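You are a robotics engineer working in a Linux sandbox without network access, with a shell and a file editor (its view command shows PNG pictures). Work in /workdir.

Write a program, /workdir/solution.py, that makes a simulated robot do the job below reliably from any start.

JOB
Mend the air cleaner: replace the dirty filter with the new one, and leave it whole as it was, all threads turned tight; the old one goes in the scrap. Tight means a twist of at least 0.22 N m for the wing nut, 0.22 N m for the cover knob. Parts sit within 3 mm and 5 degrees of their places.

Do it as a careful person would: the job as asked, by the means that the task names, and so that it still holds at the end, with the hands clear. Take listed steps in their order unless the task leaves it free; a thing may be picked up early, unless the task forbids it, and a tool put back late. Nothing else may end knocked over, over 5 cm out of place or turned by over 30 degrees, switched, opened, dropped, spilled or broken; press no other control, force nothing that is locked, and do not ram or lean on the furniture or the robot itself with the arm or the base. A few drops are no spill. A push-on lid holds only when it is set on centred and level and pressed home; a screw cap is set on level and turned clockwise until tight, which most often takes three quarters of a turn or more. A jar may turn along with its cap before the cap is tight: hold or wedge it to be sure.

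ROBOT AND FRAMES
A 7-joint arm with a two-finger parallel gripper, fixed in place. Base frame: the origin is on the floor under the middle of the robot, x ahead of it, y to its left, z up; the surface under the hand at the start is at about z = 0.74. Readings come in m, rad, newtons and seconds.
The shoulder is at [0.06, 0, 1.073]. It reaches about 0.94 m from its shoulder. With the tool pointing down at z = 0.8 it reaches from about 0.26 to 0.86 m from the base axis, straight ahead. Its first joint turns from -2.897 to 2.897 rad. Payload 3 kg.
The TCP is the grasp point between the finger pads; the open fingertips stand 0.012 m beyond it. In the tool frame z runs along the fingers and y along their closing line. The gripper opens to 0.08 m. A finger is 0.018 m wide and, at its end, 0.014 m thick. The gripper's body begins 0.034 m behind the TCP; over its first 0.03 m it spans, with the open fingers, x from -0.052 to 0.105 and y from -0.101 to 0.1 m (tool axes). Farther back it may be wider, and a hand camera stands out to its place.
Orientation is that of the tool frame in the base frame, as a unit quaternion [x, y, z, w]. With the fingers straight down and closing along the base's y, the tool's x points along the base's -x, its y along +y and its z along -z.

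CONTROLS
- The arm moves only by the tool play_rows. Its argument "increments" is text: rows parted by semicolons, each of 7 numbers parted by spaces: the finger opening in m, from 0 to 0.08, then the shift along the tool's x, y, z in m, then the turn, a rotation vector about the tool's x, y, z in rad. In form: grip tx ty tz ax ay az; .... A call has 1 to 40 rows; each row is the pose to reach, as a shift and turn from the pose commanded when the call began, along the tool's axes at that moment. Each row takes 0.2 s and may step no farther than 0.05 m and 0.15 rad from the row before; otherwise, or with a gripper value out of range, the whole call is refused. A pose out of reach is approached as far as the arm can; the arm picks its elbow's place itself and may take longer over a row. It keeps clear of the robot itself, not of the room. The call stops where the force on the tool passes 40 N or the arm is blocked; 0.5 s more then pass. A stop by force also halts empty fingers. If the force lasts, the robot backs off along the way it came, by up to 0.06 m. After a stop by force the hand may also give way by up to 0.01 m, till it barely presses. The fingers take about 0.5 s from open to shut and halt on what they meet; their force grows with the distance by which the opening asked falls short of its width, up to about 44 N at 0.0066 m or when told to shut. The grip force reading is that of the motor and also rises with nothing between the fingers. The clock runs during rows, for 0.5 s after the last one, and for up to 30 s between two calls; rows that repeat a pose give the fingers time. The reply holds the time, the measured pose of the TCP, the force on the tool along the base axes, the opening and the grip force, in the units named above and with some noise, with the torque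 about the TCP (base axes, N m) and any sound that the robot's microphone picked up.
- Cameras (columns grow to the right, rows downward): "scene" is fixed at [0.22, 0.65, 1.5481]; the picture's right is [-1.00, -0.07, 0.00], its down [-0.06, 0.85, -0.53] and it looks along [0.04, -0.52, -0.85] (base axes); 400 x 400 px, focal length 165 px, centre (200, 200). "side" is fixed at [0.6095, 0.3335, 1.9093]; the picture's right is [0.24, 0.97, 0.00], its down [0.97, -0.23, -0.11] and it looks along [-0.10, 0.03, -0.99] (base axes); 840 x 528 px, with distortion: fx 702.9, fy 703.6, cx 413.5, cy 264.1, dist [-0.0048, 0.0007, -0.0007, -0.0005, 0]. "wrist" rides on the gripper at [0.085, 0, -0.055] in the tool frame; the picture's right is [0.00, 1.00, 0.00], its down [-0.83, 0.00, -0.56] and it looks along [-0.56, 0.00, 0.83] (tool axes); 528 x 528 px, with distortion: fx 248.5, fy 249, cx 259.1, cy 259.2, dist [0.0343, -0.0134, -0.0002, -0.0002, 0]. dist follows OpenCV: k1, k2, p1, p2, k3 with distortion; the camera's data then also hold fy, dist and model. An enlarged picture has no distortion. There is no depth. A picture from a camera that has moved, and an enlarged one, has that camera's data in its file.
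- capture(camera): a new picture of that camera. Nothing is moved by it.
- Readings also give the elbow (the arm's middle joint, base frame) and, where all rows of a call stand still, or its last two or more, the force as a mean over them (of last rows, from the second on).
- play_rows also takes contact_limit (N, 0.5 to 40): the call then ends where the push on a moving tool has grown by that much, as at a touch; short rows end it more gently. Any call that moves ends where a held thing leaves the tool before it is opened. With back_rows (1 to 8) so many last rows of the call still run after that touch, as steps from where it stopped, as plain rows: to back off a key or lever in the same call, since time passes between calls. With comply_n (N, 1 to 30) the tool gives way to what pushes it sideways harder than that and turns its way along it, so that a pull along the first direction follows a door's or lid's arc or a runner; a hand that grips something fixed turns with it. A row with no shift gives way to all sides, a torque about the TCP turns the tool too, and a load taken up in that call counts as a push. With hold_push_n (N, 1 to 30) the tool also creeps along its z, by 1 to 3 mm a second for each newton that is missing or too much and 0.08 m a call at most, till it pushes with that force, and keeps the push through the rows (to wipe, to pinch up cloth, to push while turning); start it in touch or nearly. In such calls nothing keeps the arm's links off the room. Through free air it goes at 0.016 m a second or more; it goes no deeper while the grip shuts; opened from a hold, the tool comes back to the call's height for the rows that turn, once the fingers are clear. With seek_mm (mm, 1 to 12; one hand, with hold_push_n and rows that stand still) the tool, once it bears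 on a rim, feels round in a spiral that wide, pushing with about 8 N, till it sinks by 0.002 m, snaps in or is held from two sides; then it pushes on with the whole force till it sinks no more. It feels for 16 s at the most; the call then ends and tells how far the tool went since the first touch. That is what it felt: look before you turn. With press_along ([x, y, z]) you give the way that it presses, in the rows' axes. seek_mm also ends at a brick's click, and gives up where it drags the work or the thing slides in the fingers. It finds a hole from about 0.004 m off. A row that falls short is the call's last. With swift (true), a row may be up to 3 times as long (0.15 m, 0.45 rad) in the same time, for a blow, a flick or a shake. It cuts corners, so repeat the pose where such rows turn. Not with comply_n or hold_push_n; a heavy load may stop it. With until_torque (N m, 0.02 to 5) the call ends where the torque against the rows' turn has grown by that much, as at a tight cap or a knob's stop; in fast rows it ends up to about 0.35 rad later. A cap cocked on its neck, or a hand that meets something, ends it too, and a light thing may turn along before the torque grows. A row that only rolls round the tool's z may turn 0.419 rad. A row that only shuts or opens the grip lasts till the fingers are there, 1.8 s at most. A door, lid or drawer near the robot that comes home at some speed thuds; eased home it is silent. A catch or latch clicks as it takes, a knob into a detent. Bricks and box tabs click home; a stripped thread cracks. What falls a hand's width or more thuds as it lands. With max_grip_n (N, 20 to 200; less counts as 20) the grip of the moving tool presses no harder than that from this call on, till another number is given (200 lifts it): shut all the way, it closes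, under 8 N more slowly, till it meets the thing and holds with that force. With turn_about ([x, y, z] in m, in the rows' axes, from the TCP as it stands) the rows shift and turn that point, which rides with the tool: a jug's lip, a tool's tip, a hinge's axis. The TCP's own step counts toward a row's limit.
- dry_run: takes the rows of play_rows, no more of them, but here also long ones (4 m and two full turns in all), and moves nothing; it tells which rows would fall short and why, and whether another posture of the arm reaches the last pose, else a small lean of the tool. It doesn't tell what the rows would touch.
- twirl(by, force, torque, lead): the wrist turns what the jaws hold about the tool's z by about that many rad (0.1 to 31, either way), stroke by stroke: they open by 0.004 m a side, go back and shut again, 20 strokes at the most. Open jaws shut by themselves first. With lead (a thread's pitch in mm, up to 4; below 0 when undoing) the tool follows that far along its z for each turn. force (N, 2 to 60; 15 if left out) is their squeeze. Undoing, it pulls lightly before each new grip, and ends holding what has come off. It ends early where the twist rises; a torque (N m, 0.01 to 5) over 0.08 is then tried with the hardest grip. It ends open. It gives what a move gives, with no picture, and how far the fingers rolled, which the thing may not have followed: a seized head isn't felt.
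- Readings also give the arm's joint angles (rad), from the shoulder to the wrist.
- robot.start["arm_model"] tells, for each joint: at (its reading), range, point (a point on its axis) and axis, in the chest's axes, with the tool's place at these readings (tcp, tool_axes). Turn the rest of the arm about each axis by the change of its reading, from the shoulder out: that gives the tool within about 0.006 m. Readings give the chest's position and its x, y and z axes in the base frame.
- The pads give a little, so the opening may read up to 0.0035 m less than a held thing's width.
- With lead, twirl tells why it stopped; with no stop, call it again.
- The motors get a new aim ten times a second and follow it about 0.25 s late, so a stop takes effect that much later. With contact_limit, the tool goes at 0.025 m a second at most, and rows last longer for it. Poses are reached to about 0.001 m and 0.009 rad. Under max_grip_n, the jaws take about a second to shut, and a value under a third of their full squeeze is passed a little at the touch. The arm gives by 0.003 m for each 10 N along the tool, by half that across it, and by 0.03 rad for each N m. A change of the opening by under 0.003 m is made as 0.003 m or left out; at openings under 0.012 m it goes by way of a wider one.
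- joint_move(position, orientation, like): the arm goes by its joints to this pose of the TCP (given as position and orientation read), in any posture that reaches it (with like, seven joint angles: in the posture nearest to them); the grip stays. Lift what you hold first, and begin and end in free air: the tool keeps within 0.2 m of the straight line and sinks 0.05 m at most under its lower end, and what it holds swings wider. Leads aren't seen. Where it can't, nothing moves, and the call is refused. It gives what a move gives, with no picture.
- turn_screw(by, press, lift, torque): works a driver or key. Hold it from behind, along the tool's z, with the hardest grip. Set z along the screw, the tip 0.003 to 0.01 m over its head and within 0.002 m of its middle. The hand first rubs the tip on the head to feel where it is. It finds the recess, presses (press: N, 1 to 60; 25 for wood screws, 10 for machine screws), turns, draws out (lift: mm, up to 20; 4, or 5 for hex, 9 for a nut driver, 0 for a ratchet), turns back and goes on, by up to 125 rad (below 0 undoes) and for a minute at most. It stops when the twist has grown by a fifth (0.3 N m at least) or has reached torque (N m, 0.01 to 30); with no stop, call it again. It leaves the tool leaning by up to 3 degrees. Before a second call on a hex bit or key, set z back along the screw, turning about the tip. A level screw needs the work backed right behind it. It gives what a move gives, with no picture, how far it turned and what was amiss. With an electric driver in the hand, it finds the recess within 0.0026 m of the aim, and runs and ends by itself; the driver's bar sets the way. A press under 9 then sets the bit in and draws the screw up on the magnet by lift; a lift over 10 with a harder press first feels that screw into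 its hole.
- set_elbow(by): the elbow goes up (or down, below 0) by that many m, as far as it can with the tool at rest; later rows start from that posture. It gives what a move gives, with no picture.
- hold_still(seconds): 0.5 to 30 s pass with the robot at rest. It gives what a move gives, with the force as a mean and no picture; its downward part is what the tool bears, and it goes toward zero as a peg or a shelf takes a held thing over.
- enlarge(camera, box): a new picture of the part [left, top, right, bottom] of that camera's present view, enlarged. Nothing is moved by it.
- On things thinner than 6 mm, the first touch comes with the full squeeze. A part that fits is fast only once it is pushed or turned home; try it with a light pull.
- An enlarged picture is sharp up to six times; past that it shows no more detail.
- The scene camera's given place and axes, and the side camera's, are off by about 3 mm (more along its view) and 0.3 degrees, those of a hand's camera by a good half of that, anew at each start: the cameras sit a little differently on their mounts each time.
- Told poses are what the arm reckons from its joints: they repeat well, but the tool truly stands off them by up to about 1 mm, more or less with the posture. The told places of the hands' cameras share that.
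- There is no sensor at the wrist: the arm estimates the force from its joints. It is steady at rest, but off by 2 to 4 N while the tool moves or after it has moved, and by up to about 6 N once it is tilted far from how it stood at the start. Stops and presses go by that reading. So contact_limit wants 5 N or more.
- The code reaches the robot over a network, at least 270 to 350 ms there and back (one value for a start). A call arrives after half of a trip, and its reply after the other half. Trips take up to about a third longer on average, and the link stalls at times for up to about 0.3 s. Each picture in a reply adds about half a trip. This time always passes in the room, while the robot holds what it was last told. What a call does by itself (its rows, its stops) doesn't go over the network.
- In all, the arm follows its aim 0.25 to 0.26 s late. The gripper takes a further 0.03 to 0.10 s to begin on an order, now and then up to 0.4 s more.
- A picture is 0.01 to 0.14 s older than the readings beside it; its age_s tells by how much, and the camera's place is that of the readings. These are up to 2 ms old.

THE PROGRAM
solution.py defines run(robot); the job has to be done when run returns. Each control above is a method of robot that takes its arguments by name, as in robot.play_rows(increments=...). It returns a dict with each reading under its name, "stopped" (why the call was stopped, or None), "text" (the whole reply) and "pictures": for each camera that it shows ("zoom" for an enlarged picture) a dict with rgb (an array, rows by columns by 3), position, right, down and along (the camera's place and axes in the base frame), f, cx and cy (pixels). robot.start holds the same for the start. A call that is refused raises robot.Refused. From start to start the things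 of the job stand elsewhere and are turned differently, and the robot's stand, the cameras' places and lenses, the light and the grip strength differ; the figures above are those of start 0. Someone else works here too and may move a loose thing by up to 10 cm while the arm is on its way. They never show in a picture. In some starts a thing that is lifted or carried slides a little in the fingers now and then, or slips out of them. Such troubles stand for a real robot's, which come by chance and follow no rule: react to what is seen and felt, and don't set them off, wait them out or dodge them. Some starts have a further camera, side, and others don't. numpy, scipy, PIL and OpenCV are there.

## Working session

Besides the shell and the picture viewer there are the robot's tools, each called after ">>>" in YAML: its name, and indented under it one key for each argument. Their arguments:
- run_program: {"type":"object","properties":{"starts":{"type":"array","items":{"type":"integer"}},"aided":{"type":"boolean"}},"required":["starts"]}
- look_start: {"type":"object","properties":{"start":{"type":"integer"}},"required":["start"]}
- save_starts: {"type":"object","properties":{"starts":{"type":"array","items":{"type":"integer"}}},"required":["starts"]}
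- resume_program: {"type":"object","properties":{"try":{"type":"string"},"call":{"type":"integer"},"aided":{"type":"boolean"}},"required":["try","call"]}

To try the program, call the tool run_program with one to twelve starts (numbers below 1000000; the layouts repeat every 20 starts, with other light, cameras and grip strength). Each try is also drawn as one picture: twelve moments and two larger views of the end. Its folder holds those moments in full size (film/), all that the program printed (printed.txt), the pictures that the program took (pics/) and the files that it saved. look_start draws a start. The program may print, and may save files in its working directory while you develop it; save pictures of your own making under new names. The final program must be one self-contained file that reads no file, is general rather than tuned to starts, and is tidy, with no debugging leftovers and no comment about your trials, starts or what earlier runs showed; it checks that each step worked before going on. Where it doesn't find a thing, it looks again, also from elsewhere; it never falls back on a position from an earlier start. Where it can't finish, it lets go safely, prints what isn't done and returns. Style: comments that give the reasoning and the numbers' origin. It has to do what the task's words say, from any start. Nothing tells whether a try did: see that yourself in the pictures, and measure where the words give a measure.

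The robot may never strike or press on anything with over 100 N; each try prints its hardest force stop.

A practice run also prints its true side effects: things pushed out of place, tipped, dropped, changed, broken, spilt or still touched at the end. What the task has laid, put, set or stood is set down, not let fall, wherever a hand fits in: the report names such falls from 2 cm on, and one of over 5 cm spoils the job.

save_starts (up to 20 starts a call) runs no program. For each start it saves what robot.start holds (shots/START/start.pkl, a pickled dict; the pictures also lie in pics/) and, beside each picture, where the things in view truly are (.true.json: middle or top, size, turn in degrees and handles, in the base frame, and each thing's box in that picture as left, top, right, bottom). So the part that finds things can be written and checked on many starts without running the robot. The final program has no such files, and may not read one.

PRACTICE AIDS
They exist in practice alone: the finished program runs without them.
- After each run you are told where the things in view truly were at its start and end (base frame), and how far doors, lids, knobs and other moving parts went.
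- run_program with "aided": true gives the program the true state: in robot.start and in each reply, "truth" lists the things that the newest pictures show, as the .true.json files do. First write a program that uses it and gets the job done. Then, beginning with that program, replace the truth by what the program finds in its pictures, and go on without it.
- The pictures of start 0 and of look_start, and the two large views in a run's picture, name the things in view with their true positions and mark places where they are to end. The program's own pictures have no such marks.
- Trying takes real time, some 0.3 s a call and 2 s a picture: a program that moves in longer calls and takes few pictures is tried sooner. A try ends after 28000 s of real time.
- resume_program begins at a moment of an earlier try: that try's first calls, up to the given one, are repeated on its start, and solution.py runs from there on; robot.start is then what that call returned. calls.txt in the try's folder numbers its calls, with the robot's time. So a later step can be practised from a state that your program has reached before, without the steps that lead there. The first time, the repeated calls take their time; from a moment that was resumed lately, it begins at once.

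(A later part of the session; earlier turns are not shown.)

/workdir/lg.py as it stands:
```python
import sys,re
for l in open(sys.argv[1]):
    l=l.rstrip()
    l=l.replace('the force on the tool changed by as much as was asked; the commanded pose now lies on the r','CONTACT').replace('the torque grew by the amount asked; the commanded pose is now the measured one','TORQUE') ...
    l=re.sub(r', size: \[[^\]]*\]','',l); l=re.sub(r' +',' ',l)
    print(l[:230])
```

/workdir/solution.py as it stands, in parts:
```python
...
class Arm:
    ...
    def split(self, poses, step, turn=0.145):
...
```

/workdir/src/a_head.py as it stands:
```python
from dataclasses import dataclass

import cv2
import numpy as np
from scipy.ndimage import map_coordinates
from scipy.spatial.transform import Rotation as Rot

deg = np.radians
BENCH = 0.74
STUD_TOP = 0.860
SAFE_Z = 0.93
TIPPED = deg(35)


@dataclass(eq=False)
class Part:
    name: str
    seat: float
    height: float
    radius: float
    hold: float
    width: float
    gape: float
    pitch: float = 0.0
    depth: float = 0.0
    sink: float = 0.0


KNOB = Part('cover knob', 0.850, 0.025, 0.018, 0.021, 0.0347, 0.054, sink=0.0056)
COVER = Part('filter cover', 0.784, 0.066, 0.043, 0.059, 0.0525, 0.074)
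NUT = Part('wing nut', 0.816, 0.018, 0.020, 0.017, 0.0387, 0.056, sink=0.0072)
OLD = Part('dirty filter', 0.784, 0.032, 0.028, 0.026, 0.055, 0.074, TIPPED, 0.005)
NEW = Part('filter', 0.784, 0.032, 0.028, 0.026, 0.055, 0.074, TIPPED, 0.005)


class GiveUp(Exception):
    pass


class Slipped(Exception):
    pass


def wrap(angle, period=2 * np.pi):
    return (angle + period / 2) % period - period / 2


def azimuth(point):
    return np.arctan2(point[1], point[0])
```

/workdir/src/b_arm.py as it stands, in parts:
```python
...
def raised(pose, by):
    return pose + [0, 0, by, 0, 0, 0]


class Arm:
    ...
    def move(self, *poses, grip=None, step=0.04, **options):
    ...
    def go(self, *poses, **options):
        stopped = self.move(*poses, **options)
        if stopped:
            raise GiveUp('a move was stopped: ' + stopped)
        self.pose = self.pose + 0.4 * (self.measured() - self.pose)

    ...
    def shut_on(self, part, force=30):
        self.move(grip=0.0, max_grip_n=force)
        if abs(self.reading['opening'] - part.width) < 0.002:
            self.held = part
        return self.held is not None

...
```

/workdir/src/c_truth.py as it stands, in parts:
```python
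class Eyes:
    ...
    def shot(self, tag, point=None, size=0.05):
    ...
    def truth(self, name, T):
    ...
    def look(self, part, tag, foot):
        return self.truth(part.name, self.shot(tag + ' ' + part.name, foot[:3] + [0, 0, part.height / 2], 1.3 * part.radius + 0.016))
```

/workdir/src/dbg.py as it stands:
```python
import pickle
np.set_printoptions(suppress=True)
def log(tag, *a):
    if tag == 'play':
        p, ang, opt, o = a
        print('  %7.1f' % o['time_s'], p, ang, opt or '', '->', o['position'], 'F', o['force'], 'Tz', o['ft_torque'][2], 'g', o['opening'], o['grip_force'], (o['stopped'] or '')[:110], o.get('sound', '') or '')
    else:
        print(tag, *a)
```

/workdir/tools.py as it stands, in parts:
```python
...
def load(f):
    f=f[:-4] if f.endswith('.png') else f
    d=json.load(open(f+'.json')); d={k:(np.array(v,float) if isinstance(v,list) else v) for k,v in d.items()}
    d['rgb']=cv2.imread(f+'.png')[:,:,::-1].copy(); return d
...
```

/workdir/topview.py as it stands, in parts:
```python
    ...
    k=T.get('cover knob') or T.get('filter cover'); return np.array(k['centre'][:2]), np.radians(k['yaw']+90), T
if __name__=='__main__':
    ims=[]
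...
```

>>> run_program:
  starts: [2,3,7,11,14,18]
  aided: true

```text
start 2: the program ran to its end; ended at 704 s after 278 calls; force stops 0; side effects: none; picture: runs/021_start2/film.png
truly, at the start (base frame, m): filter middle [0.583, 0.254, 0.756], turned -9.0 degrees; filter cover middle [0.575, 0.1, 0.817], turned -90.0 degrees; cover knob middle [0.575, 0.1, 0.862], turned -90.0 degrees; scrap top [0.575, -0.125, 0.744], turned -90.0 degrees; scrap tray middle [0.575, -0.125, 0.755], turned -90.0 degrees
truly, at the end (base frame, m): filter middle [0.575, 0.1, 0.8], turned -10.0 degrees; filter cover middle [0.575, 0.1, 0.817], turned -89.0 degrees; cover knob middle [0.575, 0.1, 0.862], turned 111.0 degrees; dirty filter middle [0.575, -0.125, 0.76], turned -105.0 degrees; scrap top [0.575, -0.125, 0.744], turned -90.0 degrees; scrap tray middle [0.575, -0.125, 0.755], turned -90.0 degrees
0.5748 0.0999 0.8713] [169.9  -0.1   0. ]  -> [0.5749, 0.1011, 0.8718] F [0.0, 0.2, 0.5] Tz 0.11 g 0.0456 0.2  
    671.9 [0.575 0.1   0.871] [169.9   0.    0. ]  -> [0.575, 0.1007, 0.8705] F [-0.5, 0.5, 1.0] Tz 0.09 g 0.0456 0.1  
    675.1 [0.575  0.1003 0.8708] [-30.1  -0.   -0.1] {'until_torque': 0.5, 'max_grip_n': 200} -> [0.5752, 0.0996, 0.8703] F [-1.2, 0.6, 0.5] Tz 0.1 g 0.0347 28.2  
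    678.2 [0.575  0.1003 0.8708] [169.9  -0.   -0.1]  -> [0.5749, 0.0995, 0.8709] F [1.8, 0.3, 1.5] Tz -0.04 g 0.0456 0.1  
    679.3 [0.575 0.1   0.871] [169.9   0.    0. ]  -> [0.5749, 0.0996, 0.8708] F [1.1, -0.4, 1.2] Tz -0.03 g 0.0456 0.1  
    683.8 [0.575  0.0998 0.8709] [-30.2  -0.   -0. ] {'until_torque': 0.5, 'max_grip_n': 200} -> [0.5751, 0.0996, 0.8702] F [-2.2, 1.8, 2.0] Tz 0.19 g 0.0344 27.9  
    687.0 [0.575  0.0998 0.8709] [169.9  -0.   -0. ]  -> [0.5755, 0.0998, 0.8714] F [1.0, 0.3, 1.4] Tz -0.01 g 0.0456 0.1  
    688.1 [0.575 0.1   0.871] [169.9   0.    0. ]  -> [0.5752, 0.0995, 0.8713] F [0.1, 0.5, 2.0] Tz -0.09 g 0.0456 0.0  
    691.8 [0.5751 0.0998 0.8711] [-30.2  -0.1  -0.1] {'until_torque': 0.5, 'max_grip_n': 200} -> [0.5749, 0.0996, 0.8709] F [-2.7, 2.0, 2.1] Tz 0.1 g 0.0347 27.8 stopped in row 10: the torque grew by the amount asked; the commanded pose is now the measured one 
    693.1 [0.5749 0.0996 0.8709] [27.8 -0.2  0.2]  -> [0.5749, 0.0996, 0.8709] F [-0.4, 0.8, 1.6] Tz 0.11 g 0.0456 0.1  
    695.1 [0.5749 0.0996 0.8709] [27.8 -0.2  0.2]  -> [0.5749, 0.0996, 0.8709] F [-0.9, 0.9, 1.9] Tz 0.2 g 0.0347 28.1  
    696.4 [0.5749 0.0996 0.8709] [20.8 -0.2  0.2]  -> [0.5748, 0.0996, 0.8708] F [-1.3, 2.6, 2.9] Tz 0.5 g 0.0347 27.9  
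twist [0.   0.39]
    697.7 [0.5749 0.0996 0.8709] [13.8 -0.2  0.2]  -> [0.5748, 0.0996, 0.8707] F [-2.2, 0.1, 0.6] Tz 0.56 g 0.0347 27.5  
twist [0.   0.39 0.45]
    698.9 [0.5749 0.0996 0.8709] [ 6.8 -0.2  0.2]  -> [0.5748, 0.0996, 0.8706] F [3.0, -0.7, 0.9] Tz 0.61 g 0.0347 27.9  
twist [0.   0.39 0.45 0.5 ]
    700.2 [0.5749 0.0996 0.8709] [ 6.8 -0.2  0.2]  -> [0.5748, 0.0996, 0.8706] F [2.0, 0.7, 1.6] Tz 0.13 g 0.0536 0.1  
    701.5 [0.5749 0.0996 0.9159] [ 6.8 -0.2  0.2]  -> [0.5747, 0.0998, 0.9159] F [0.3, 0.5, 0.9] Tz 0.02 g 0.0536 0.0  
TRUTH {'name': 'cover knob', 'centre': [0.575, 0.1, 0.862], 'size': [0.036, 0.036, 0.025], 'yaw': 111.0, 'tilt': 0, 'foot_top_z': [0.85, 0.875]}
    703.5 [0.5748 0.0997 1.0159] [ 6.9 -0.2  0.1]  -> [0.5744, 0.0996, 1.0163] F [1.4, 1.4, 0.7] Tz 0.02 g 0.0536 0.1  
DONE

start 3: the program ran to its end; ended at 193 s after 99 calls; force stops 0; side effects: none; picture: runs/021_start3/film.png
truly, at the start (base frame, m): filter middle [0.121, 0.639, 0.756], turned 172.0 degrees; filter cover middle [0.371, 0.583, 0.817], turned -45.0 degrees; cover knob middle [0.371, 0.583, 0.862], turned -45.0 degrees; scrap top [0.53, 0.424, 0.744], turned -45.0 degrees
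truly, at the end (base frame, m): filter middle [0.121, 0.639, 0.756], turned 172.0 degrees; filter cover middle [0.152, 0.477, 0.773], turned -45.0 degrees; wing nut middle [0.371, 0.583, 0.825], turned -8.0 degrees; cover knob middle [0.293, 0.42, 0.752], turned 23.0 degrees; dirty filter middle [0.371, 0.583, 0.8], turned -45.0 degrees; scrap top [0.53, 0.424, 0.744], turned -45.0 degrees; scrap tray middle [0.53, 0.424, 0.755], turned -45.0 degrees
, 0.084, 0.066], 'yaw': -45.0, 'tilt': 0, 'foot_top_z': [0.784, 0.85]}
    163.2 [0.371 0.583 0.929] [45.  0.  0.]  -> [0.3711, 0.5829, 0.9288] F [1.0, 0.4, -1.7] Tz -0.05 g 0.0525 27.2  
dry [0.152 0.477 0.799] [45.  0.  0.] every row is in reach
grip filter cover room 0.061
    166.7 [0.1518 0.477  0.849 ] [45.   0.1  0. ]  -> [0.1516, 0.4769, 0.8493] F [1.6, -0.5, -1.5] Tz -0.04 g 0.0525 27.2  
TRUTH {'name': 'filter cover', 'centre': [0.152, 0.477, 0.822], 'size': [0.086, 0.084, 0.066], 'yaw': -45.0, 'tilt': 0, 'foot_top_z': [0.788, 0.855]}
    168.3 [0.1518 0.477  0.811 ] [45.   0.1  0. ]  -> [0.1517, 0.4773, 0.8106] F [0.7, -0.6, -1.4] Tz -0.11 g 0.0525 27.1  
    170.0 [0.1518 0.477  0.791 ] [45.   0.1 -0. ] {'contact_limit': 5} -> [0.1516, 0.4772, 0.7996] F [1.0, -0.1, -1.1] Tz 0.01 g 0.0526 27.4 stopped in row 5: the force on the tool changed by as much as was asked; the commanded pose now lies on the ro 
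set down filter cover True at 0.0006
    171.3 [0.1518 0.477  0.7996] [45. -0. -0.]  -> [0.1516, 0.4772, 0.7996] F [0.1, -0.2, -0.9] Tz -0.03 g 0.0735 0.0  
    172.7 [0.1518 0.477  0.844 ] [45.   0.1  0. ]  -> [0.1529, 0.4761, 0.8436] F [-0.1, 1.1, -0.6] Tz -0.09 g 0.0735 0.2  
TRUTH {'name': 'filter cover', 'centre': [0.152, 0.477, 0.773], 'size': [0.086, 0.084, 0.066], 'yaw': -45.0, 'tilt': 0, 'foot_top_z': [0.74, 0.806]}
    176.6 [0.371 0.583 0.886] [45.  0.  0.]  -> [0.371, 0.5833, 0.8865] F [1.0, 0.0, -1.1] Tz 0.05 g 0.0576 0.0  
TRUTH {'name': 'wing nut', 'centre': [0.371, 0.583, 0.825], 'size': [0.04, 0.016, 0.018], 'yaw': -45.0, 'tilt': 0, 'foot_top_z': [0.816, 0.834]}
    178.2 [0.371 0.583 0.861] [45.  0.  0.]  -> [0.3709, 0.5838, 0.8611] F [0.7, 0.6, 0.1] Tz -0.02 g 0.0576 0.1  
    180.5 [0.371 0.583 0.836] [45.  0. -0.] {'contact_limit': 5} -> [0.371, 0.5832, 0.8358] F [0.1, -0.4, -0.3] Tz 0.0 g 0.0576 0.0  
    183.2 [0.3708 0.5822 0.8366] [163.   0.   8.] {'swift': True} -> [0.3706, 0.5824, 0.8362] F [-0.1, 1.5, -0.8] Tz -0.06 g 0.0576 0.0  
    186.1 [0.3712 0.5824 0.8366] [195.    0.    5.6]  -> [0.3708, 0.5823, 0.8364] F [0.3, 0.8, 0.9] Tz 0.0 g 0.0283 0.0  
    190.1 [0.3709 0.5822 0.8372] [-6.  0. -8.] {'swift': True} -> [0.3711, 0.5819, 0.8368] F [0.2, 0.4, 0.2] Tz 0.0 g 0.0564 0.1  
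    192.8 [0.3712 0.5824 0.8372] [195.    0.    5.6]  -> [0.3709, 0.583, 0.8375] F [0.3, 3.0, 0.9] Tz -0.08 g 0.0241 1.1 stopped in row 7: the held thing left the tool; the commanded pose is now the measured one 
NOT DONE the wing nut is stuck

start 7: the program ran to its end; ended at 700 s after 283 calls; force stops 0; side effects: none; picture: runs/021_start7/film.png
truly, at the start (base frame, m): filter middle [0.327, 0.609, 0.756], turned -81.0 degrees; filter cover middle [0.407, 0.477, 0.817], turned -45.0 degrees; cover knob middle [0.407, 0.477, 0.862], turned -45.0 degrees; scrap top [0.566, 0.318, 0.744], turned -45.0 degrees; scrap tray middle [0.566, 0.318, 0.755], turned -45.0 degrees
truly, at the end (base frame, m): filter middle [0.408, 0.478, 0.8], turned -65.0 degrees; filter cover middle [0.406, 0.477, 0.817], turned -45.0 degrees; cover knob middle [0.407, 0.477, 0.862], turned 144.0 degrees; dirty filter middle [0.566, 0.318, 0.76], turned -60.0 degrees; scrap top [0.566, 0.318, 0.744], turned -45.0 degrees; scrap tray middle [0.566, 0.318, 0.755], turned -45.0 degrees
068 0.477  0.8714] [ 9.5 -0.   0.1] {'until_torque': 0.5, 'max_grip_n': 200} -> [0.4065, 0.4774, 0.8712] F [-1.1, 4.1, -0.7] Tz -0.04 g 0.0345 33.5  
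    670.9 [0.4068 0.477  0.8714] [209.5  -0.    0.1]  -> [0.4072, 0.4765, 0.8721] F [1.0, -0.1, 0.2] Tz 0.06 g 0.0464 0.0  
    671.9 [0.407 0.477 0.871] [209.5   0.    0. ]  -> [0.4071, 0.4768, 0.8718] F [0.2, 0.5, -0.1] Tz 0.08 g 0.0464 0.1  
    675.2 [0.407  0.4769 0.8713] [9.6 0.  0. ] {'until_torque': 0.5, 'max_grip_n': 200} -> [0.4064, 0.4775, 0.8703] F [0.9, 3.3, 0.3] Tz 0.02 g 0.0345 33.8  
    678.4 [0.407  0.4769 0.8713] [209.5   0.    0. ]  -> [0.4074, 0.4762, 0.871] F [0.0, -0.1, -0.7] Tz 0.01 g 0.0464 0.1  
    679.4 [0.407 0.477 0.871] [209.5   0.    0. ]  -> [0.407, 0.4764, 0.871] F [-0.4, 0.0, -0.4] Tz 0.03 g 0.0464 0.1  
    682.7 [0.407  0.4768 0.871 ] [9.6 0.  0. ] {'until_torque': 0.5, 'max_grip_n': 200} -> [0.4063, 0.4775, 0.8703] F [1.0, 5.5, 0.2] Tz -0.02 g 0.0345 34.2  
    686.3 [0.407  0.4768 0.871 ] [209.5   0.    0. ]  -> [0.407, 0.4767, 0.8707] F [-0.1, 0.6, 0.2] Tz 0.08 g 0.0464 0.1  
    687.4 [0.407 0.477 0.871] [209.5   0.    0. ]  -> [0.407, 0.4771, 0.8711] F [0.7, 0.8, 0.9] Tz 0.08 g 0.0464 0.0  
    690.5 [0.407 0.477 0.871] [ 9.5  0.  -0.1] {'until_torque': 0.5, 'max_grip_n': 200} -> [0.4065, 0.4773, 0.8706] F [1.5, 1.6, -1.0] Tz -0.56 g 0.0345 33.8 stopped in row 11: the torque grew by the amount asked; the commanded pose is now the measured one 
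    691.7 [0.4065 0.4773 0.8706] [46.5  0.   0. ]  -> [0.4063, 0.4773, 0.8702] F [1.5, 0.2, -1.5] Tz -0.04 g 0.0464 0.0  
    693.4 [0.4065 0.4773 0.8706] [46.5  0.   0. ]  -> [0.4063, 0.4774, 0.8703] F [2.2, 0.2, -1.3] Tz -0.02 g 0.0345 34.1  
    694.6 [0.4065 0.4773 0.8706] [39.5  0.   0. ]  -> [0.4064, 0.4775, 0.8702] F [2.7, 0.8, 0.0] Tz 0.74 g 0.0345 33.8  
twist [0.   0.78]
    695.9 [0.4065 0.4773 0.8706] [32.5  0.   0. ]  -> [0.4066, 0.4776, 0.8701] F [2.6, 3.2, 0.6] Tz 0.67 g 0.0348 33.5  
twist [0.   0.78 0.71]
    697.1 [0.4065 0.4773 0.8706] [32.5  0.   0. ]  -> [0.4058, 0.4771, 0.8701] F [0.7, 1.1, -0.7] Tz 0.16 g 0.0536 0.2  
    698.3 [0.4065 0.4773 0.9156] [32.5  0.   0. ]  -> [0.4064, 0.4767, 0.9154] F [1.1, 0.6, -0.6] Tz 0.04 g 0.0536 0.1  
TRUTH {'name': 'cover knob', 'centre': [0.407, 0.477, 0.862], 'size': [0.036, 0.036, 0.025], 'yaw': 144.0, 'tilt': 0, 'foot_top_z': [0.85, 0.875]}
    700.2 [0.4065 0.4771 1.0155] [32.7 -0.1 -0. ]  -> [0.4066, 0.4773, 1.0152] F [0.9, 1.3, -0.2] Tz -0.09 g 0.0536 0.0  
DONE

start 11: the program ran to its end; ended at 586 s after 237 calls; force stops 0; side effects: none; picture: runs/021_start11/film.png
truly, at the start (base frame, m): filter middle [0.362, 0.611, 0.756], turned -50.0 degrees; filter cover middle [0.442, 0.654, 0.817], turned -45.0 degrees; cover knob middle [0.442, 0.654, 0.862], turned -45.0 degrees; scrap top [0.601, 0.495, 0.744], turned -45.0 degrees
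truly, at the end (base frame, m): filter middle [0.442, 0.654, 0.8], turned -49.0 degrees; filter cover middle [0.365, 0.382, 0.773], turned 15.0 degrees; cover knob middle [0.294, 0.76, 0.752], turned 24.0 degrees; dirty filter middle [0.601, 0.495, 0.76], turned -60.0 degrees; scrap top [0.601, 0.495, 0.744], turned -45.0 degrees; scrap tray middle [0.601, 0.495, 0.755], turned -45.0 degrees
0.052
    566.8 [0.382 0.5   0.844] [45.  0.  0.]  -> [0.3819, 0.5006, 0.8439] F [1.4, 0.4, -1.8] Tz 0.06 g 0.074 0.0  
TRUTH {'name': 'filter cover', 'centre': [0.382, 0.5, 0.773], 'size': [0.086, 0.084, 0.066], 'yaw': -24.0, 'tilt': 0, 'foot_top_z': [0.74, 0.806]}
    568.4 [0.382 0.5   0.821] [45.  0.  0.]  -> [0.3823, 0.5009, 0.8216] F [-0.8, 0.8, -0.9] Tz 0.03 g 0.074 0.0  
    570.4 [0.382 0.5   0.799] [45.  0.  0.] {'contact_limit': 5} -> [0.3819, 0.4997, 0.7986] F [0.3, 1.2, -1.3] Tz 0.08 g 0.074 0.0  
    572.2 [0.382 0.5   0.799] [45.  0.  0.] {'max_grip_n': 30} -> [0.3819, 0.4997, 0.7988] F [-0.7, 2.2, -0.9] Tz 0.08 g 0.0524 27.2  
    574.4 [0.442 0.654 0.927] [45.  0.  0.]  -> [0.4099, 0.5718, 0.9273] F [-0.1, 0.2, 0.5] Tz 0.08 g 0.0 21.4 stopped in row 7: the held thing left the tool; the commanded pose is now the measured one 
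SLIPPED filter cover time_s: 574.4 | position: [0.4099, 0.5718, 0.9273] | orientation: [-0.383, 0.924, 0.0, 0.0] | force: [-0.1, 0.2, 0.5] | ft_torque: [-0.19, 0.03, 0.08] | opening: 0.0 | grip_force: 21.4 | joint angles: [0.719, 0.55, 0.349, 1.707, -0.225, 0.925, 0.372] | elbow: [0.2149, 0.174, 1.302] | joints allow a turn about the tool's z of: [1.92, -4.363] | chest position: [-0.0001, 0.0, 1.073] | chest axes: [[1.0, 0.0, 0.0], [0.0, 1.0, 0.0], [0.0, 0.0, 1.0]] | heard: thud | stopped in row 7: the held thing left the tool; the commanded pose is now the measured one
TRUTH {'name': 'filter cover', 'centre': [0.365, 0.382, 0.773], 'size': [0.086, 0.084, 0.066], 'yaw': 15.0, 'tilt': 180, 'foot_top_z': [0.74, 0.806]}
    579.0 [0.4099 0.5718 0.9773] [45.  0.  0.]  -> [0.4098, 0.5715, 0.9773] F [-0.5, -0.6, -0.3] Tz -0.02 g 0.0 21.0  
    581.4 [0.2794 0.4914 1.02  ] [45.  0.  0.]  -> [0.2792, 0.4916, 1.0202] F [0.1, 0.2, -0.4] Tz -0.11 g 0.0795 0.1  
TRUTH {'name': 'cover knob', 'centre': [0.294, 0.76, 0.752], 'size': [0.036, 0.036, 0.025], 'yaw': 24.0, 'tilt': 0, 'foot_top_z': [0.74, 0.765]}
TRUTH {'name': 'filter cover', 'centre': [0.365, 0.382, 0.773], 'size': [0.086, 0.084, 0.066], 'yaw': 15.0, 'tilt': 180, 'foot_top_z': [0.74, 0.806]}
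dry [0.365 0.382 0.799] [45.  0.  0.] every row is in reach
grip filter cover room 0.135
    584.9 [0.365 0.382 0.844] [45.  0.  0.]  -> [0.3648, 0.3814, 0.8442] F [-0.3, 0.8, -0.7] Tz -0.11 g 0.0735 0.0  
TRUTH {'name': 'filter cover', 'centre': [0.365, 0.382, 0.773], 'size': [0.086, 0.084, 0.066], 'yaw': 15.0, 'tilt': 180, 'foot_top_z': [0.74, 0.806]}
NOT DONE toppled filter cover

start 14: the program ran to its end; ended at 351 s after 141 calls; force stops 0; side effects: none; picture: runs/021_start14/film.png
truly, at the start (base frame, m): filter middle [0.511, 0.512, 0.756], turned -42.0 degrees; filter cover middle [0.477, 0.619, 0.817], turned -45.0 degrees; cover knob middle [0.477, 0.619, 0.862], turned -45.0 degrees; scrap top [0.636, 0.46, 0.744], turned -45.0 degrees
truly, at the end (base frame, m): filter middle [0.511, 0.512, 0.756], turned -42.0 degrees; filter cover middle [0.357, 0.47, 0.773], turned -45.0 degrees; wing nut middle [0.287, 0.765, 0.749], turned -46.0 degrees; cover knob middle [0.301, 0.611, 0.752], turned 29.0 degrees; dirty filter middle [0.477, 0.619, 0.8], turned -45.0 degrees; scrap top [0.636, 0.46, 0.744], turned -45.0 degrees; scrap tray middle [0.636, 0.46, 0.755], turned -45.0 degrees; air cleaner leaflet middle [0.391, 1.008, 0.873], turned -58.0 degrees
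0.8402] [56.  0.  0.]  -> [0.4762, 0.6204, 0.8404] F [-1.3, -0.1, -0.6] Tz 0.0 g 0.0562 0.0  
    323.6 [0.4767 0.6196 0.8403] [56.1  0.   0.1] {'max_grip_n': 25} -> [0.4767, 0.6201, 0.8407] F [-1.6, 0.1, 1.9] Tz 0.05 g 0.0387 22.1  
    324.9 [0.4767 0.6196 0.8453] [56.1  0.   0.1] {'contact_limit': 5} -> [0.4768, 0.6195, 0.8445] F [-2.9, -1.1, -0.8] Tz 0.0 g 0.0387 21.5  
TRUTH {'name': 'wing nut', 'centre': [0.477, 0.618, 0.837], 'size': [0.04, 0.016, 0.018], 'yaw': -35.0, 'tilt': 0, 'foot_top_z': [0.828, 0.846]}
    327.2 [0.4767 0.6196 0.887 ] [56.1  0.   0.1]  -> [0.4764, 0.6196, 0.8869] F [-1.6, -0.8, -0.9] Tz 0.04 g 0.0387 21.4  
dry [0.286 0.767 0.757] [45.  0.  0.] every row is in reach
grip wing nut room 0.034
    330.7 [0.2861 0.7675 0.807 ] [45.  0.  0.]  -> [0.286, 0.7681, 0.8071] F [-0.7, -0.9, 0.2] Tz 0.11 g 0.0387 22.1  
TRUTH {'name': 'wing nut', 'centre': [0.287, 0.767, 0.799], 'size': [0.04, 0.016, 0.018], 'yaw': -46.0, 'tilt': 0, 'foot_top_z': [0.79, 0.808]}
    332.3 [0.2861 0.7675 0.769 ] [45.  0.  0.]  -> [0.2864, 0.7672, 0.7685] F [-2.3, -1.4, 0.0] Tz 0.04 g 0.0387 22.0  
    334.1 [0.2861 0.7675 0.749 ] [45.  0.  0.] {'contact_limit': 5} -> [0.2862, 0.7661, 0.7572] F [-2.1, -1.0, 0.1] Tz 0.05 g 0.0387 21.8 stopped in row 5: the force on the tool changed by as much as was asked; the commanded pose now lies on the ro 
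set down wing nut True at 0.0002
    335.4 [0.2862 0.7674 0.7572] [45.   0.1 -0. ]  -> [0.2862, 0.7662, 0.7571] F [-1.3, -1.3, 1.1] Tz 0.16 g 0.0559 0.0  
    336.7 [0.2861 0.7675 0.802 ] [45.  0.  0.]  -> [0.2861, 0.7667, 0.8009] F [-1.4, -1.4, -0.9] Tz 0.04 g 0.0559 0.0  
TRUTH {'name': 'wing nut', 'centre': [0.287, 0.765, 0.749], 'size': [0.04, 0.016, 0.018], 'yaw': -46.0, 'tilt': 0, 'foot_top_z': [0.74, 0.758]}
    339.8 [0.4742 0.6183 0.8591] [195.  35.   0.]  -> [0.3119, 0.7452, 0.929] F [-1.5, 1.2, -2.0] Tz 0.02 g 0.0738 0.2  
TRUTH {'name': 'dirty filter', 'centre': [0.477, 0.619, 0.8], 'size': [0.056, 0.056, 0.032], 'yaw': -45.0, 'tilt': 0, 'foot_top_z': [0.784, 0.816]}
    343.0 [0.4742 0.6183 0.8361] [195.  35.   0.]  -> [0.2849, 0.6886, 0.8566] F [-0.6, -1.8, 1.6] Tz 0.15 g 0.0738 0.0  
    348.2 [0.4742 0.6183 0.8141] [195.  35.   0.] {'contact_limit': 5} -> [0.3186, 0.6205, 0.8166] F [-1.3, -0.8, 0.5] Tz 0.09 g 0.0738 0.1  
    350.9 [0.4742 0.6183 0.8141] [195.  35.   0.] {'max_grip_n': 30} -> [0.319, 0.6204, 0.8162] F [-1.4, -0.8, 0.8] Tz 0.13 g 0.0 29.1  
NOT DONE the dirty filter could not be gripped

start 18: the program ran to its end; ended at 695 s after 295 calls; force stops 0; side effects: none; picture: runs/021_start18/film.png
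truly, at the start (base frame, m): filter middle [0.244, 0.625, 0.756], turned -60.0 degrees; filter cover middle [0.336, 0.548, 0.817], turned -45.0 degrees; cover knob middle [0.336, 0.548, 0.862], turned -45.0 degrees; scrap top [0.495, 0.389, 0.744], turned -45.0 degrees
truly, at the end (base frame, m): filter middle [0.336, 0.547, 0.8], turned -75.0 degrees; filter cover middle [0.336, 0.548, 0.817], turned -45.0 degrees; cover knob middle [0.336, 0.548, 0.862], turned 147.0 degrees; dirty filter middle [0.495, 0.389, 0.76], turned -60.0 degrees; scrap top [0.495, 0.389, 0.744], turned -45.0 degrees; scrap tray middle [0.495, 0.389, 0.755], turned -45.0 degrees
.  -0. ] {'until_torque': 0.5, 'max_grip_n': 200} -> [0.3365, 0.5478, 0.8713] F [2.6, -1.9, 0.5] Tz 0.06 g 0.0347 31.8  
    666.1 [0.336  0.5479 0.8715] [218.5   0.   -0. ]  -> [0.3361, 0.5475, 0.8719] F [-1.0, -0.3, 1.2] Tz -0.03 g 0.0455 0.0  
    667.1 [0.336 0.548 0.871] [218.5   0.    0. ]  -> [0.3359, 0.5474, 0.8707] F [-0.1, -1.3, -0.5] Tz 0.01 g 0.0455 0.0  
    670.3 [0.336  0.5478 0.8709] [18.5 -0.1  0.1] {'until_torque': 0.5, 'max_grip_n': 200} -> [0.3367, 0.5477, 0.8706] F [3.3, -1.9, 0.7] Tz -0.04 g 0.0347 31.7  
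    673.5 [0.336  0.5478 0.8709] [218.5  -0.1   0.1]  -> [0.3359, 0.5479, 0.8705] F [-2.7, 0.4, -1.7] Tz -0.02 g 0.0459 0.0  
    674.6 [0.336 0.548 0.871] [218.5   0.    0. ]  -> [0.3359, 0.548, 0.8707] F [-1.3, -1.3, -0.4] Tz -0.07 g 0.0459 0.0  
    677.9 [0.336  0.548  0.8709] [18.5 -0.1 -0. ] {'until_torque': 0.5, 'max_grip_n': 200} -> [0.3365, 0.5477, 0.8706] F [3.3, -2.5, 0.6] Tz 0.07 g 0.0347 31.8  
    681.1 [0.336  0.548  0.8709] [218.5  -0.1  -0. ]  -> [0.3359, 0.5477, 0.8711] F [0.3, -0.5, 0.6] Tz -0.01 g 0.0455 0.1  
    682.1 [0.336 0.548 0.871] [218.5   0.    0. ]  -> [0.3357, 0.5479, 0.8711] F [0.2, -1.3, 0.3] Tz 0.0 g 0.0455 0.1  
    685.3 [0.3359 0.548  0.871 ] [18.5 -0.   0. ] {'until_torque': 0.5, 'max_grip_n': 200} -> [0.3367, 0.5481, 0.8712] F [1.3, 0.2, 0.6] Tz -0.18 g 0.0347 32.2 stopped in row 10: the torque grew by the amount asked; the commanded pose is now the measured one 
    686.5 [0.3367 0.5481 0.8712] [56.5  0.1  0.1]  -> [0.3366, 0.5481, 0.8712] F [-0.8, -1.0, -0.6] Tz -0.06 g 0.0455 0.1  
    687.7 [0.3367 0.5481 0.8712] [56.5  0.1  0.1]  -> [0.3367, 0.5481, 0.8712] F [-1.3, 0.0, -0.4] Tz 0.16 g 0.0347 31.8  
    688.8 [0.3367 0.5481 0.8712] [49.5  0.1  0.1]  -> [0.3367, 0.5481, 0.8712] F [-0.6, -1.3, 0.1] Tz 0.52 g 0.0347 31.8  
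twist [0.   0.58]
    690.2 [0.3367 0.5481 0.8712] [42.5  0.1  0.1]  -> [0.3369, 0.5482, 0.8712] F [0.2, -1.9, -0.5] Tz 0.5 g 0.0347 32.5  
twist [0.   0.58 0.56]
    691.4 [0.3367 0.5481 0.8712] [42.5  0.1  0.1]  -> [0.3369, 0.5481, 0.8712] F [-0.2, 0.1, 0.7] Tz -0.05 g 0.0538 0.0  
    692.6 [0.3367 0.5481 0.9162] [42.5  0.1  0.1]  -> [0.3368, 0.5479, 0.9161] F [0.0, -0.3, -0.6] Tz 0.0 g 0.0538 0.1  
TRUTH {'name': 'cover knob', 'centre': [0.336, 0.548, 0.862], 'size': [0.036, 0.036, 0.025], 'yaw': 147.0, 'tilt': 0, 'foot_top_z': [0.85, 0.875]}
    694.5 [0.3367 0.548  1.0162] [42.6 -0.   0. ]  -> [0.3364, 0.5479, 1.0158] F [-0.7, -1.3, -1.0] Tz 0.02 g 0.0538 0.0  
DONE
```

```bash
cd /workdir
cat > dm.py <<'EOF'
import sys,pickle,glob,cv2,numpy as np
def sheet(ims,ncol,size,out='v.png'):
    ims=[cv2.resize(i,(size,size),interpolation=cv2.INTER_AREA) if i.shape[0]!=size else i for i in ims]
    ims+= [np.zeros_like(ims[0])]*(-len(ims)%ncol)
    cv2.imwrite(out,np.vstack([np.hstack(ims[i:i+ncol]) for i in range(0,len(ims),ncol)]))
if __name__=='__main__':
    ncol,size=int(sys.argv[1]),int(sys.argv[2]); ims=[]
    for f in sys.argv[3:]:
        d=pickle.load(open(f,'rb')); im=cv2.resize(d['pic']['rgb'][:,:,::-1].copy(),(size,size),interpolation=cv2.INTER_AREA)
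        cv2.putText(im,f.split('_start')[1][:-4],(3,12),0,.4,(0,255,0),1); ims.append(im)
    sheet(ims,ncol,size)
EOF
python3 dm.py 7 240 runs/021_start11/d*.pkl
```

```text
(no output)
```

View /workdir/v.png

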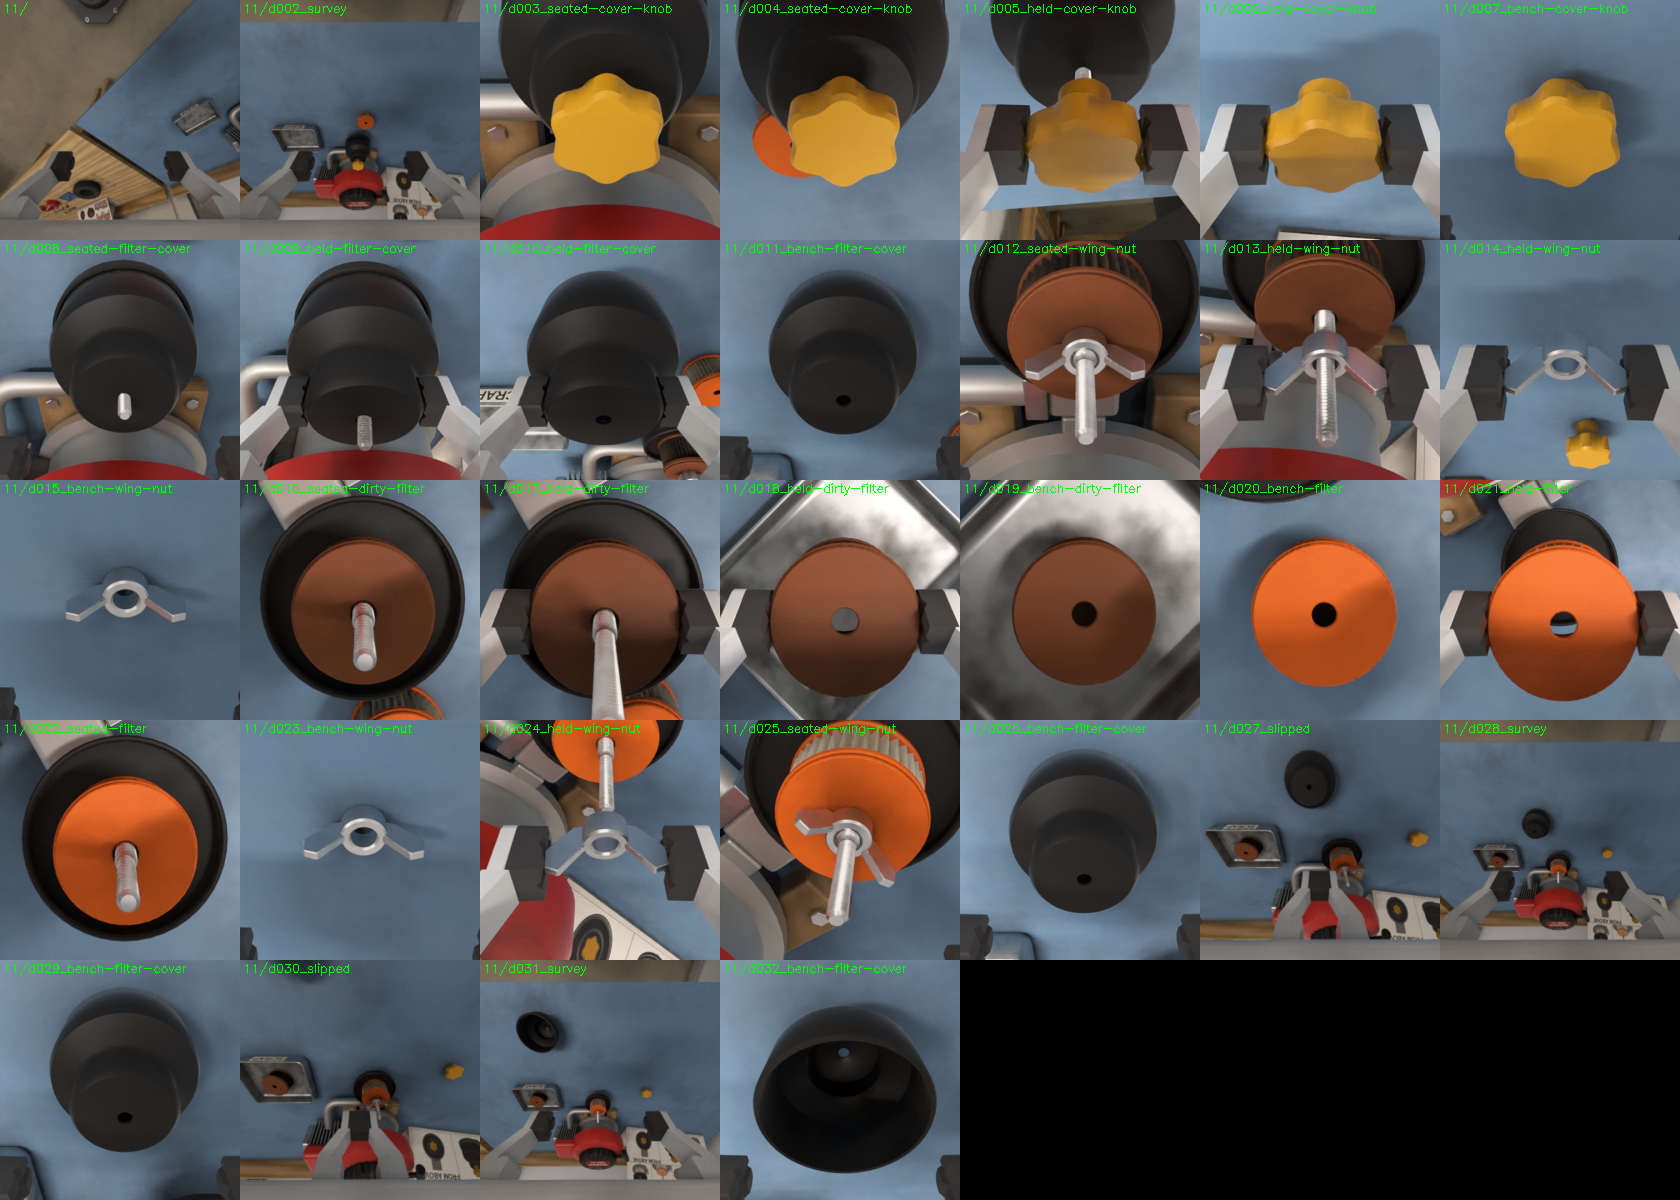

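```bash
cd /workdir && python3 lg.py runs/021_start11/printed.txt | grep -B6 -A3 "SLIPPED" | head -24 | cut -c1-200; for s in 2 7 11 14 18; do echo start $s; grep -h "in hand\|^down\|set down\|MOVED\|^grip\|^twist" runs/021_start$s/printed.txt | tr '\n' ';' | cut -c1-1200; echo; done
```

```text
 548.4 [0.379 0.449 0.844] [45. 0. 0.] -> [0.3782, 0.4488, 0.8429] F [-1.2, 0.6, -1.1] Tz 0.12 g 0.074 0.1
TRUTH {name: filter cover, centre: [0.379, 0.449, 0.773], yaw: -45.0, tilt: 0, foot_top_z: [0.74, 0.806]}
 550.0 [0.379 0.449 0.821] [45. 0. 0.] -> [0.3795, 0.4492, 0.8211] F [-1.1, 1.4, 0.4] Tz -0.12 g 0.074 0.0
 552.0 [0.379 0.449 0.799] [45. 0. 0.] {cl: 5} -> [0.379, 0.4487, 0.7991] F [0.4, 0.9, 0.1] Tz 0.02 g 0.074 0.0
 554.0 [0.379 0.449 0.799] [45. 0. 0.] {mg: 30} -> [0.3789, 0.4485, 0.7988] F [-0.3, 0.9, -0.5] Tz 0.0 g 0.0526 26.9
 556.2 [0.442 0.654 0.927] [45. 0. 0.] -> [0.4076, 0.5464, 0.9271] F [0.0, 1.4, -0.1] Tz 0.08 g 0.0 20.2 row 7: the held thing left the tool; the commanded pose is now the measured one
SLIPPED filter cover time_s: 556.2 | position: [0.4076, 0.5464, 0.9271] | orientation: [-0.382, 0.924, -0.003, 0.001] | force: [0.0, 1.4, -0.1] | ft_torque: [-0.13, -0.03, 0.08] | opening: 0.0 | grip_
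TRUTH {name: filter cover, centre: [0.382, 0.5, 0.773], yaw: -24.0, tilt: 0, foot_top_z: [0.74, 0.806]}
 560.7 [0.4076 0.5464 0.9771] [44.9 0. 0.4] -> [0.4078, 0.5458, 0.9767] F [0.1, 0.3, -0.7] Tz -0.08 g 0.0 19.7
 563.2 [0.2794 0.4914 1.02 ] [45. 0. 0.] -> [0.2787, 0.4914, 1.0197] F [-1.1, 0.0, 0.4] Tz -0.04 g 0.08 0.0
--
 566.8 [0.382 0.5 0.844] [45. 0. 0.] -> [0.3819, 0.5006, 0.8439] F [1.4, 0.4, -1.8] Tz 0.06 g 0.074 0.0
TRUTH {name: filter cover, centre: [0.382, 0.5, 0.773], yaw: -24.0, tilt: 0, foot_top_z: [0.74, 0.806]}
 568.4 [0.382 0.5 0.821] [45. 0. 0.] -> [0.3823, 0.5009, 0.8216] F [-0.8, 0.8, -0.9] Tz 0.03 g 0.074 0.0
 570.4 [0.382 0.5 0.799] [45. 0. 0.] {cl: 5} -> [0.3819, 0.4997, 0.7986] F [0.3, 1.2, -1.3] Tz 0.08 g 0.074 0.0
 572.2 [0.382 0.5 0.799] [45. 0. 0.] {mg: 30} -> [0.3819, 0.4997, 0.7988] F [-0.7, 2.2, -0.9] Tz 0.08 g 0.0524 27.2
 574.4 [0.442 0.654 0.927] [45. 0. 0.] -> [0.4099, 0.5718, 0.9273] F [-0.1, 0.2, 0.5] Tz 0.08 g 0.0 21.4 row 7: the held thing left the tool; the commanded pose is now the measured one
SLIPPED filter cover time_s: 574.4 | position: [0.4099, 0.5718, 0.9273] | orientation: [-0.383, 0.924, 0.0, 0.0] | force: [-0.1, 0.2, 0.5] | ft_torque: [-0.19, 0.03, 0.08] | opening: 0.0 | grip_force:
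TRUTH {name: filter cover, centre: [0.365, 0.382, 0.773], yaw: 15.0, tilt: 180, foot_top_z: [0.74, 0.806]}
 579.0 [0.4099 0.5718 0.9773] [45. 0. 0.] -> [0.4098, 0.5715, 0.9773] F [-0.5, -0.6, -0.3] Tz -0.02 g 0.0 21.0
 581.4 [0.2794 0.4914 1.02 ] [45. 0. 0.] -> [0.2792, 0.4916, 1.0202] F [0.1, 0.2, -0.4] Tz -0.11 g 0.0795 0.1
start 2
grip cover knob room 0.071;set down cover knob True at -0.0009;grip filter cover room 0.068;set down filter cover True at 0.0004;grip wing nut room 0.026;set down wing nut True at 0.0002;set down dirty filter True at -0.0004;grip filter room 0.024;in hand filter [0.4 0.1 0.4] tilt 0.0;down filter over home by -0.0008;grip wing nut room 0.026;in hand wing nut [ 0.  -0.  -0.5] tilt 1.0;down wing nut over home by 0.0033;down wing nut over home by -0.0001;twist [0.   0.72];twist [0.   0.72 0.95];grip filter cover room 0.068;in hand filter cover [0.1 0.8 0.7] tilt 0.0;down filter cover over home by -0.0006;grip cover knob room 0.071;in hand cover knob [-0.5 -0.  -0.2] tilt 0.0;down cover knob over home by -0.0000;twist [0.   0.39];twist [0.   0.39 0.45];twist [0.   0.39 0.45 0.5 ];

start 7
grip cover knob room 0.033;set down cover knob True at -0.0005;grip filter cover room 0.062;set down filter cover True at 0.0003;grip wing nut room 0.034;set down wing nut True at -0.0001;set down dirty filter True at 0.0003;grip filter room 0.003;MOVED filter;grip filter room 0.010;in hand filter [-0.5  0.2 -0.4] tilt 0.0;down filter over home by 0.0004;grip wing nut room 0.041;in hand wing nut [-0.3 -0.  -0.2] tilt 1.0;down wing nut over home by 0.0041;down wing nut over home by -0.0001;twist [0.   0.41];twist [0.   0.41 0.6 ];twist [0.   0.41 0.6  0.75];grip filter cover room 0.062;in hand filter cover [-1.1 -0.4 -0.5] tilt 0.0;down filter cover over home by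 -0.0000;grip cover knob room 0.033;in hand cover knob [ 0.9  0.4 -0. ] tilt 0.0;down cover knob over home by 0.0005;twist [0.   0.78];twist [0.   0.78 0.71];

start 11
grip cover knob room 0.025;set down cover knob True at -0.0006;grip filter cover room 0.061;set down filter cover True at -0.0003;grip wing nut room 0.033;set down wing nut True at -0.0008;set down dirty filter True at 0.0000;grip filter room 0.017;in hand filter [-0.8  0.1 -0.4] tilt 0.0;down filter over home by -0.0004;grip wing nut room 0.090;in hand wing nut [ 1.1 -0.7 -0.1] tilt 2.0;down wing nut over home by -0.0000;twist [0.   0.57];twist [0.   0.57 0.51];grip filter cover room 0.078;grip filter cover room 0.052;grip filter cover room 0.135;

start 14
grip cover knob room 0.033;set down cover knob True at -0.0002;grip filter cover room 0.061;set down filter cover True at 0.0000;grip wing nut room 0.034;set down wing nut True at 0.0002;

start 18
grip cover knob room 0.058;set down cover knob True at -0.0004;grip filter cover room 0.068;set down filter cover True at -0.0006;grip wing nut room 0.030;set down wing nut True at -0.0000;set down dirty filter True at -0.0001;grip filter room 0.010;in hand filter [-0.3 -1.   0.2] tilt 0.0;down filter over home by -0.0002;grip wing nut room 0.031;MOVED wing nut;grip wing nut room 0.066;in hand wing nut [-0.5  1.1 -0.8] tilt 1.0;down wing nut over home by 0.0040;down wing nut over home by 0.0001;twist [ 0.   -0.03];twist [ 0.   -0.03  0.51];twist [ 0.   -0.03  0.51  0.79];grip filter cover room 0.068;grip filter cover room 0.029;in hand filter cover [-0.1  0.6 -0.1] tilt 0.0;down filter cover over home by 0.0003;grip cover knob room 0.058;in hand cover knob [ 0.  -0.1 -0.9] tilt 0.0;down cover knob over home by 0.0009;twist [0.   0.58];twist [0.   0.58 0.56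];
```

```bash
cd /workdir && grep -n "55[0-6]\.[0-9] s" runs/021_start11/calls.txt; python3 lg.py runs/021_start11/printed.txt | grep "mg: 200" | head -1; cat src/a_head.py src/dbg.py src/b_arm.py src/c_truth.py > solution.py; cat >> solution.py <<'EOF'
def run(robot):
    arm = Arm(robot); eyes = Eyes(arm); arm.grip = 0.074
    arm.move(raised(arm.pose, -0.003))
    arm.shut_on(COVER, 200)
    start = arm.pose.copy()
    try:
        arm.go(raised(start, 0.015), step=0.01)
        eyes.look(COVER, 'held', arm.pose[:3] - [0, 0, 0.056])
        arm.go(np.r_[0.412, 0.555, start[2] + 0.015, start[3:]], step=0.02)
        eyes.look(COVER, 'held', arm.pose[:3] - [0, 0, 0.056])
        arm.go(np.r_[0.412, 0.555, 0.924, start[3:]], np.r_[0.442, 0.654, 0.924, start[3:]], step=0.02)
        eyes.look(COVER, 'held', arm.pose[:3] - [0, 0, 0.056])
    except Slipped:
        eyes.truth(COVER.name, eyes.shot('slipped'))
EOF
```

```text
214:214 550.0 s play_rows
215:215 552.0 s play_rows
216:216 554.0 s play_rows
217:217 556.2 s play_rows
 23.8 [0.442 0.654 0.871] [-24.1 0. 0. ] {mg: 200} -> [0.4415, 0.654, 0.8707] F [-1.1, 1.8, 0.2] Tz -0.05 g 0.035 27.4
```

>>> resume_program:
  try: "021_start11"
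  call: 215
  aided: true

```text
start 11: the program ran to its end; ended at 563 s after 8 calls; force stops 1, the hardest at 40 N; side effects: air cover is still touched; picture: runs/022_start11/film.png
truly, at the start (base frame, m): filter middle [0.362, 0.611, 0.756], turned -50.0 degrees; filter cover middle [0.442, 0.654, 0.817], turned -45.0 degrees; cover knob middle [0.442, 0.654, 0.862], turned -45.0 degrees; scrap top [0.601, 0.495, 0.744], turned -45.0 degrees
truly, at the end (base frame, m): filter middle [0.442, 0.654, 0.8], turned -49.0 degrees; filter cover middle [0.443, 0.654, 0.897], turned -39.0 degrees; cover knob middle [0.294, 0.76, 0.752], turned 24.0 degrees; dirty filter middle [0.601, 0.495, 0.76], turned -60.0 degrees; scrap top [0.601, 0.495, 0.744], turned -45.0 degrees; scrap tray middle [0.601, 0.495, 0.755], turned -45.0 degrees
    553.1 [0.3789 0.4487 0.7961] [45.   0.1  0.3]  -> [0.3788, 0.4487, 0.7965] F [-0.4, 0.0, -0.5] Tz 0.15 g 0.074 0.0  
    554.5 [0.3789 0.4487 0.7961] [45.   0.1  0.3] {'max_grip_n': 200} -> [0.3791, 0.4489, 0.7973] F [-1.3, -1.0, 0.7] Tz -0.11 g 0.0584 0.0 stopped in row 1: the force on the tool passed its limit at 40 N (the readings are from after the stop); the c 
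    556.4 [0.3791 0.4489 0.8123] [45.  -0.2  0.2]  -> [0.3786, 0.449, 0.812] F [0.4, 1.2, -1.4] Tz -0.06 g 0.0526 26.8  
TRUTH {'name': 'filter cover', 'centre': [0.379, 0.449, 0.787], 'size': [0.086, 0.084, 0.066], 'yaw': -44.0, 'tilt': 0, 'foot_top_z': [0.754, 0.82]}
    558.9 [0.412  0.555  0.8123] [45.  -0.2  0.2]  -> [0.4117, 0.5549, 0.8123] F [-1.4, 0.6, -0.7] Tz 0.0 g 0.0526 26.8  
TRUTH {'name': 'filter cover', 'centre': [0.412, 0.555, 0.787], 'size': [0.086, 0.084, 0.066], 'yaw': -44.0, 'tilt': 0, 'foot_top_z': [0.753, 0.82]}
    562.7 [0.442 0.654 0.924] [45.  -0.2  0.2]  -> [0.4423, 0.6538, 0.9232] F [-1.0, 0.2, -0.8] Tz -0.09 g 0.0522 26.5  
TRUTH {'name': 'filter cover', 'centre': [0.443, 0.654, 0.897], 'size': [0.086, 0.084, 0.066], 'yaw': -39.0, 'tilt': 0, 'foot_top_z': [0.864, 0.93]}
```

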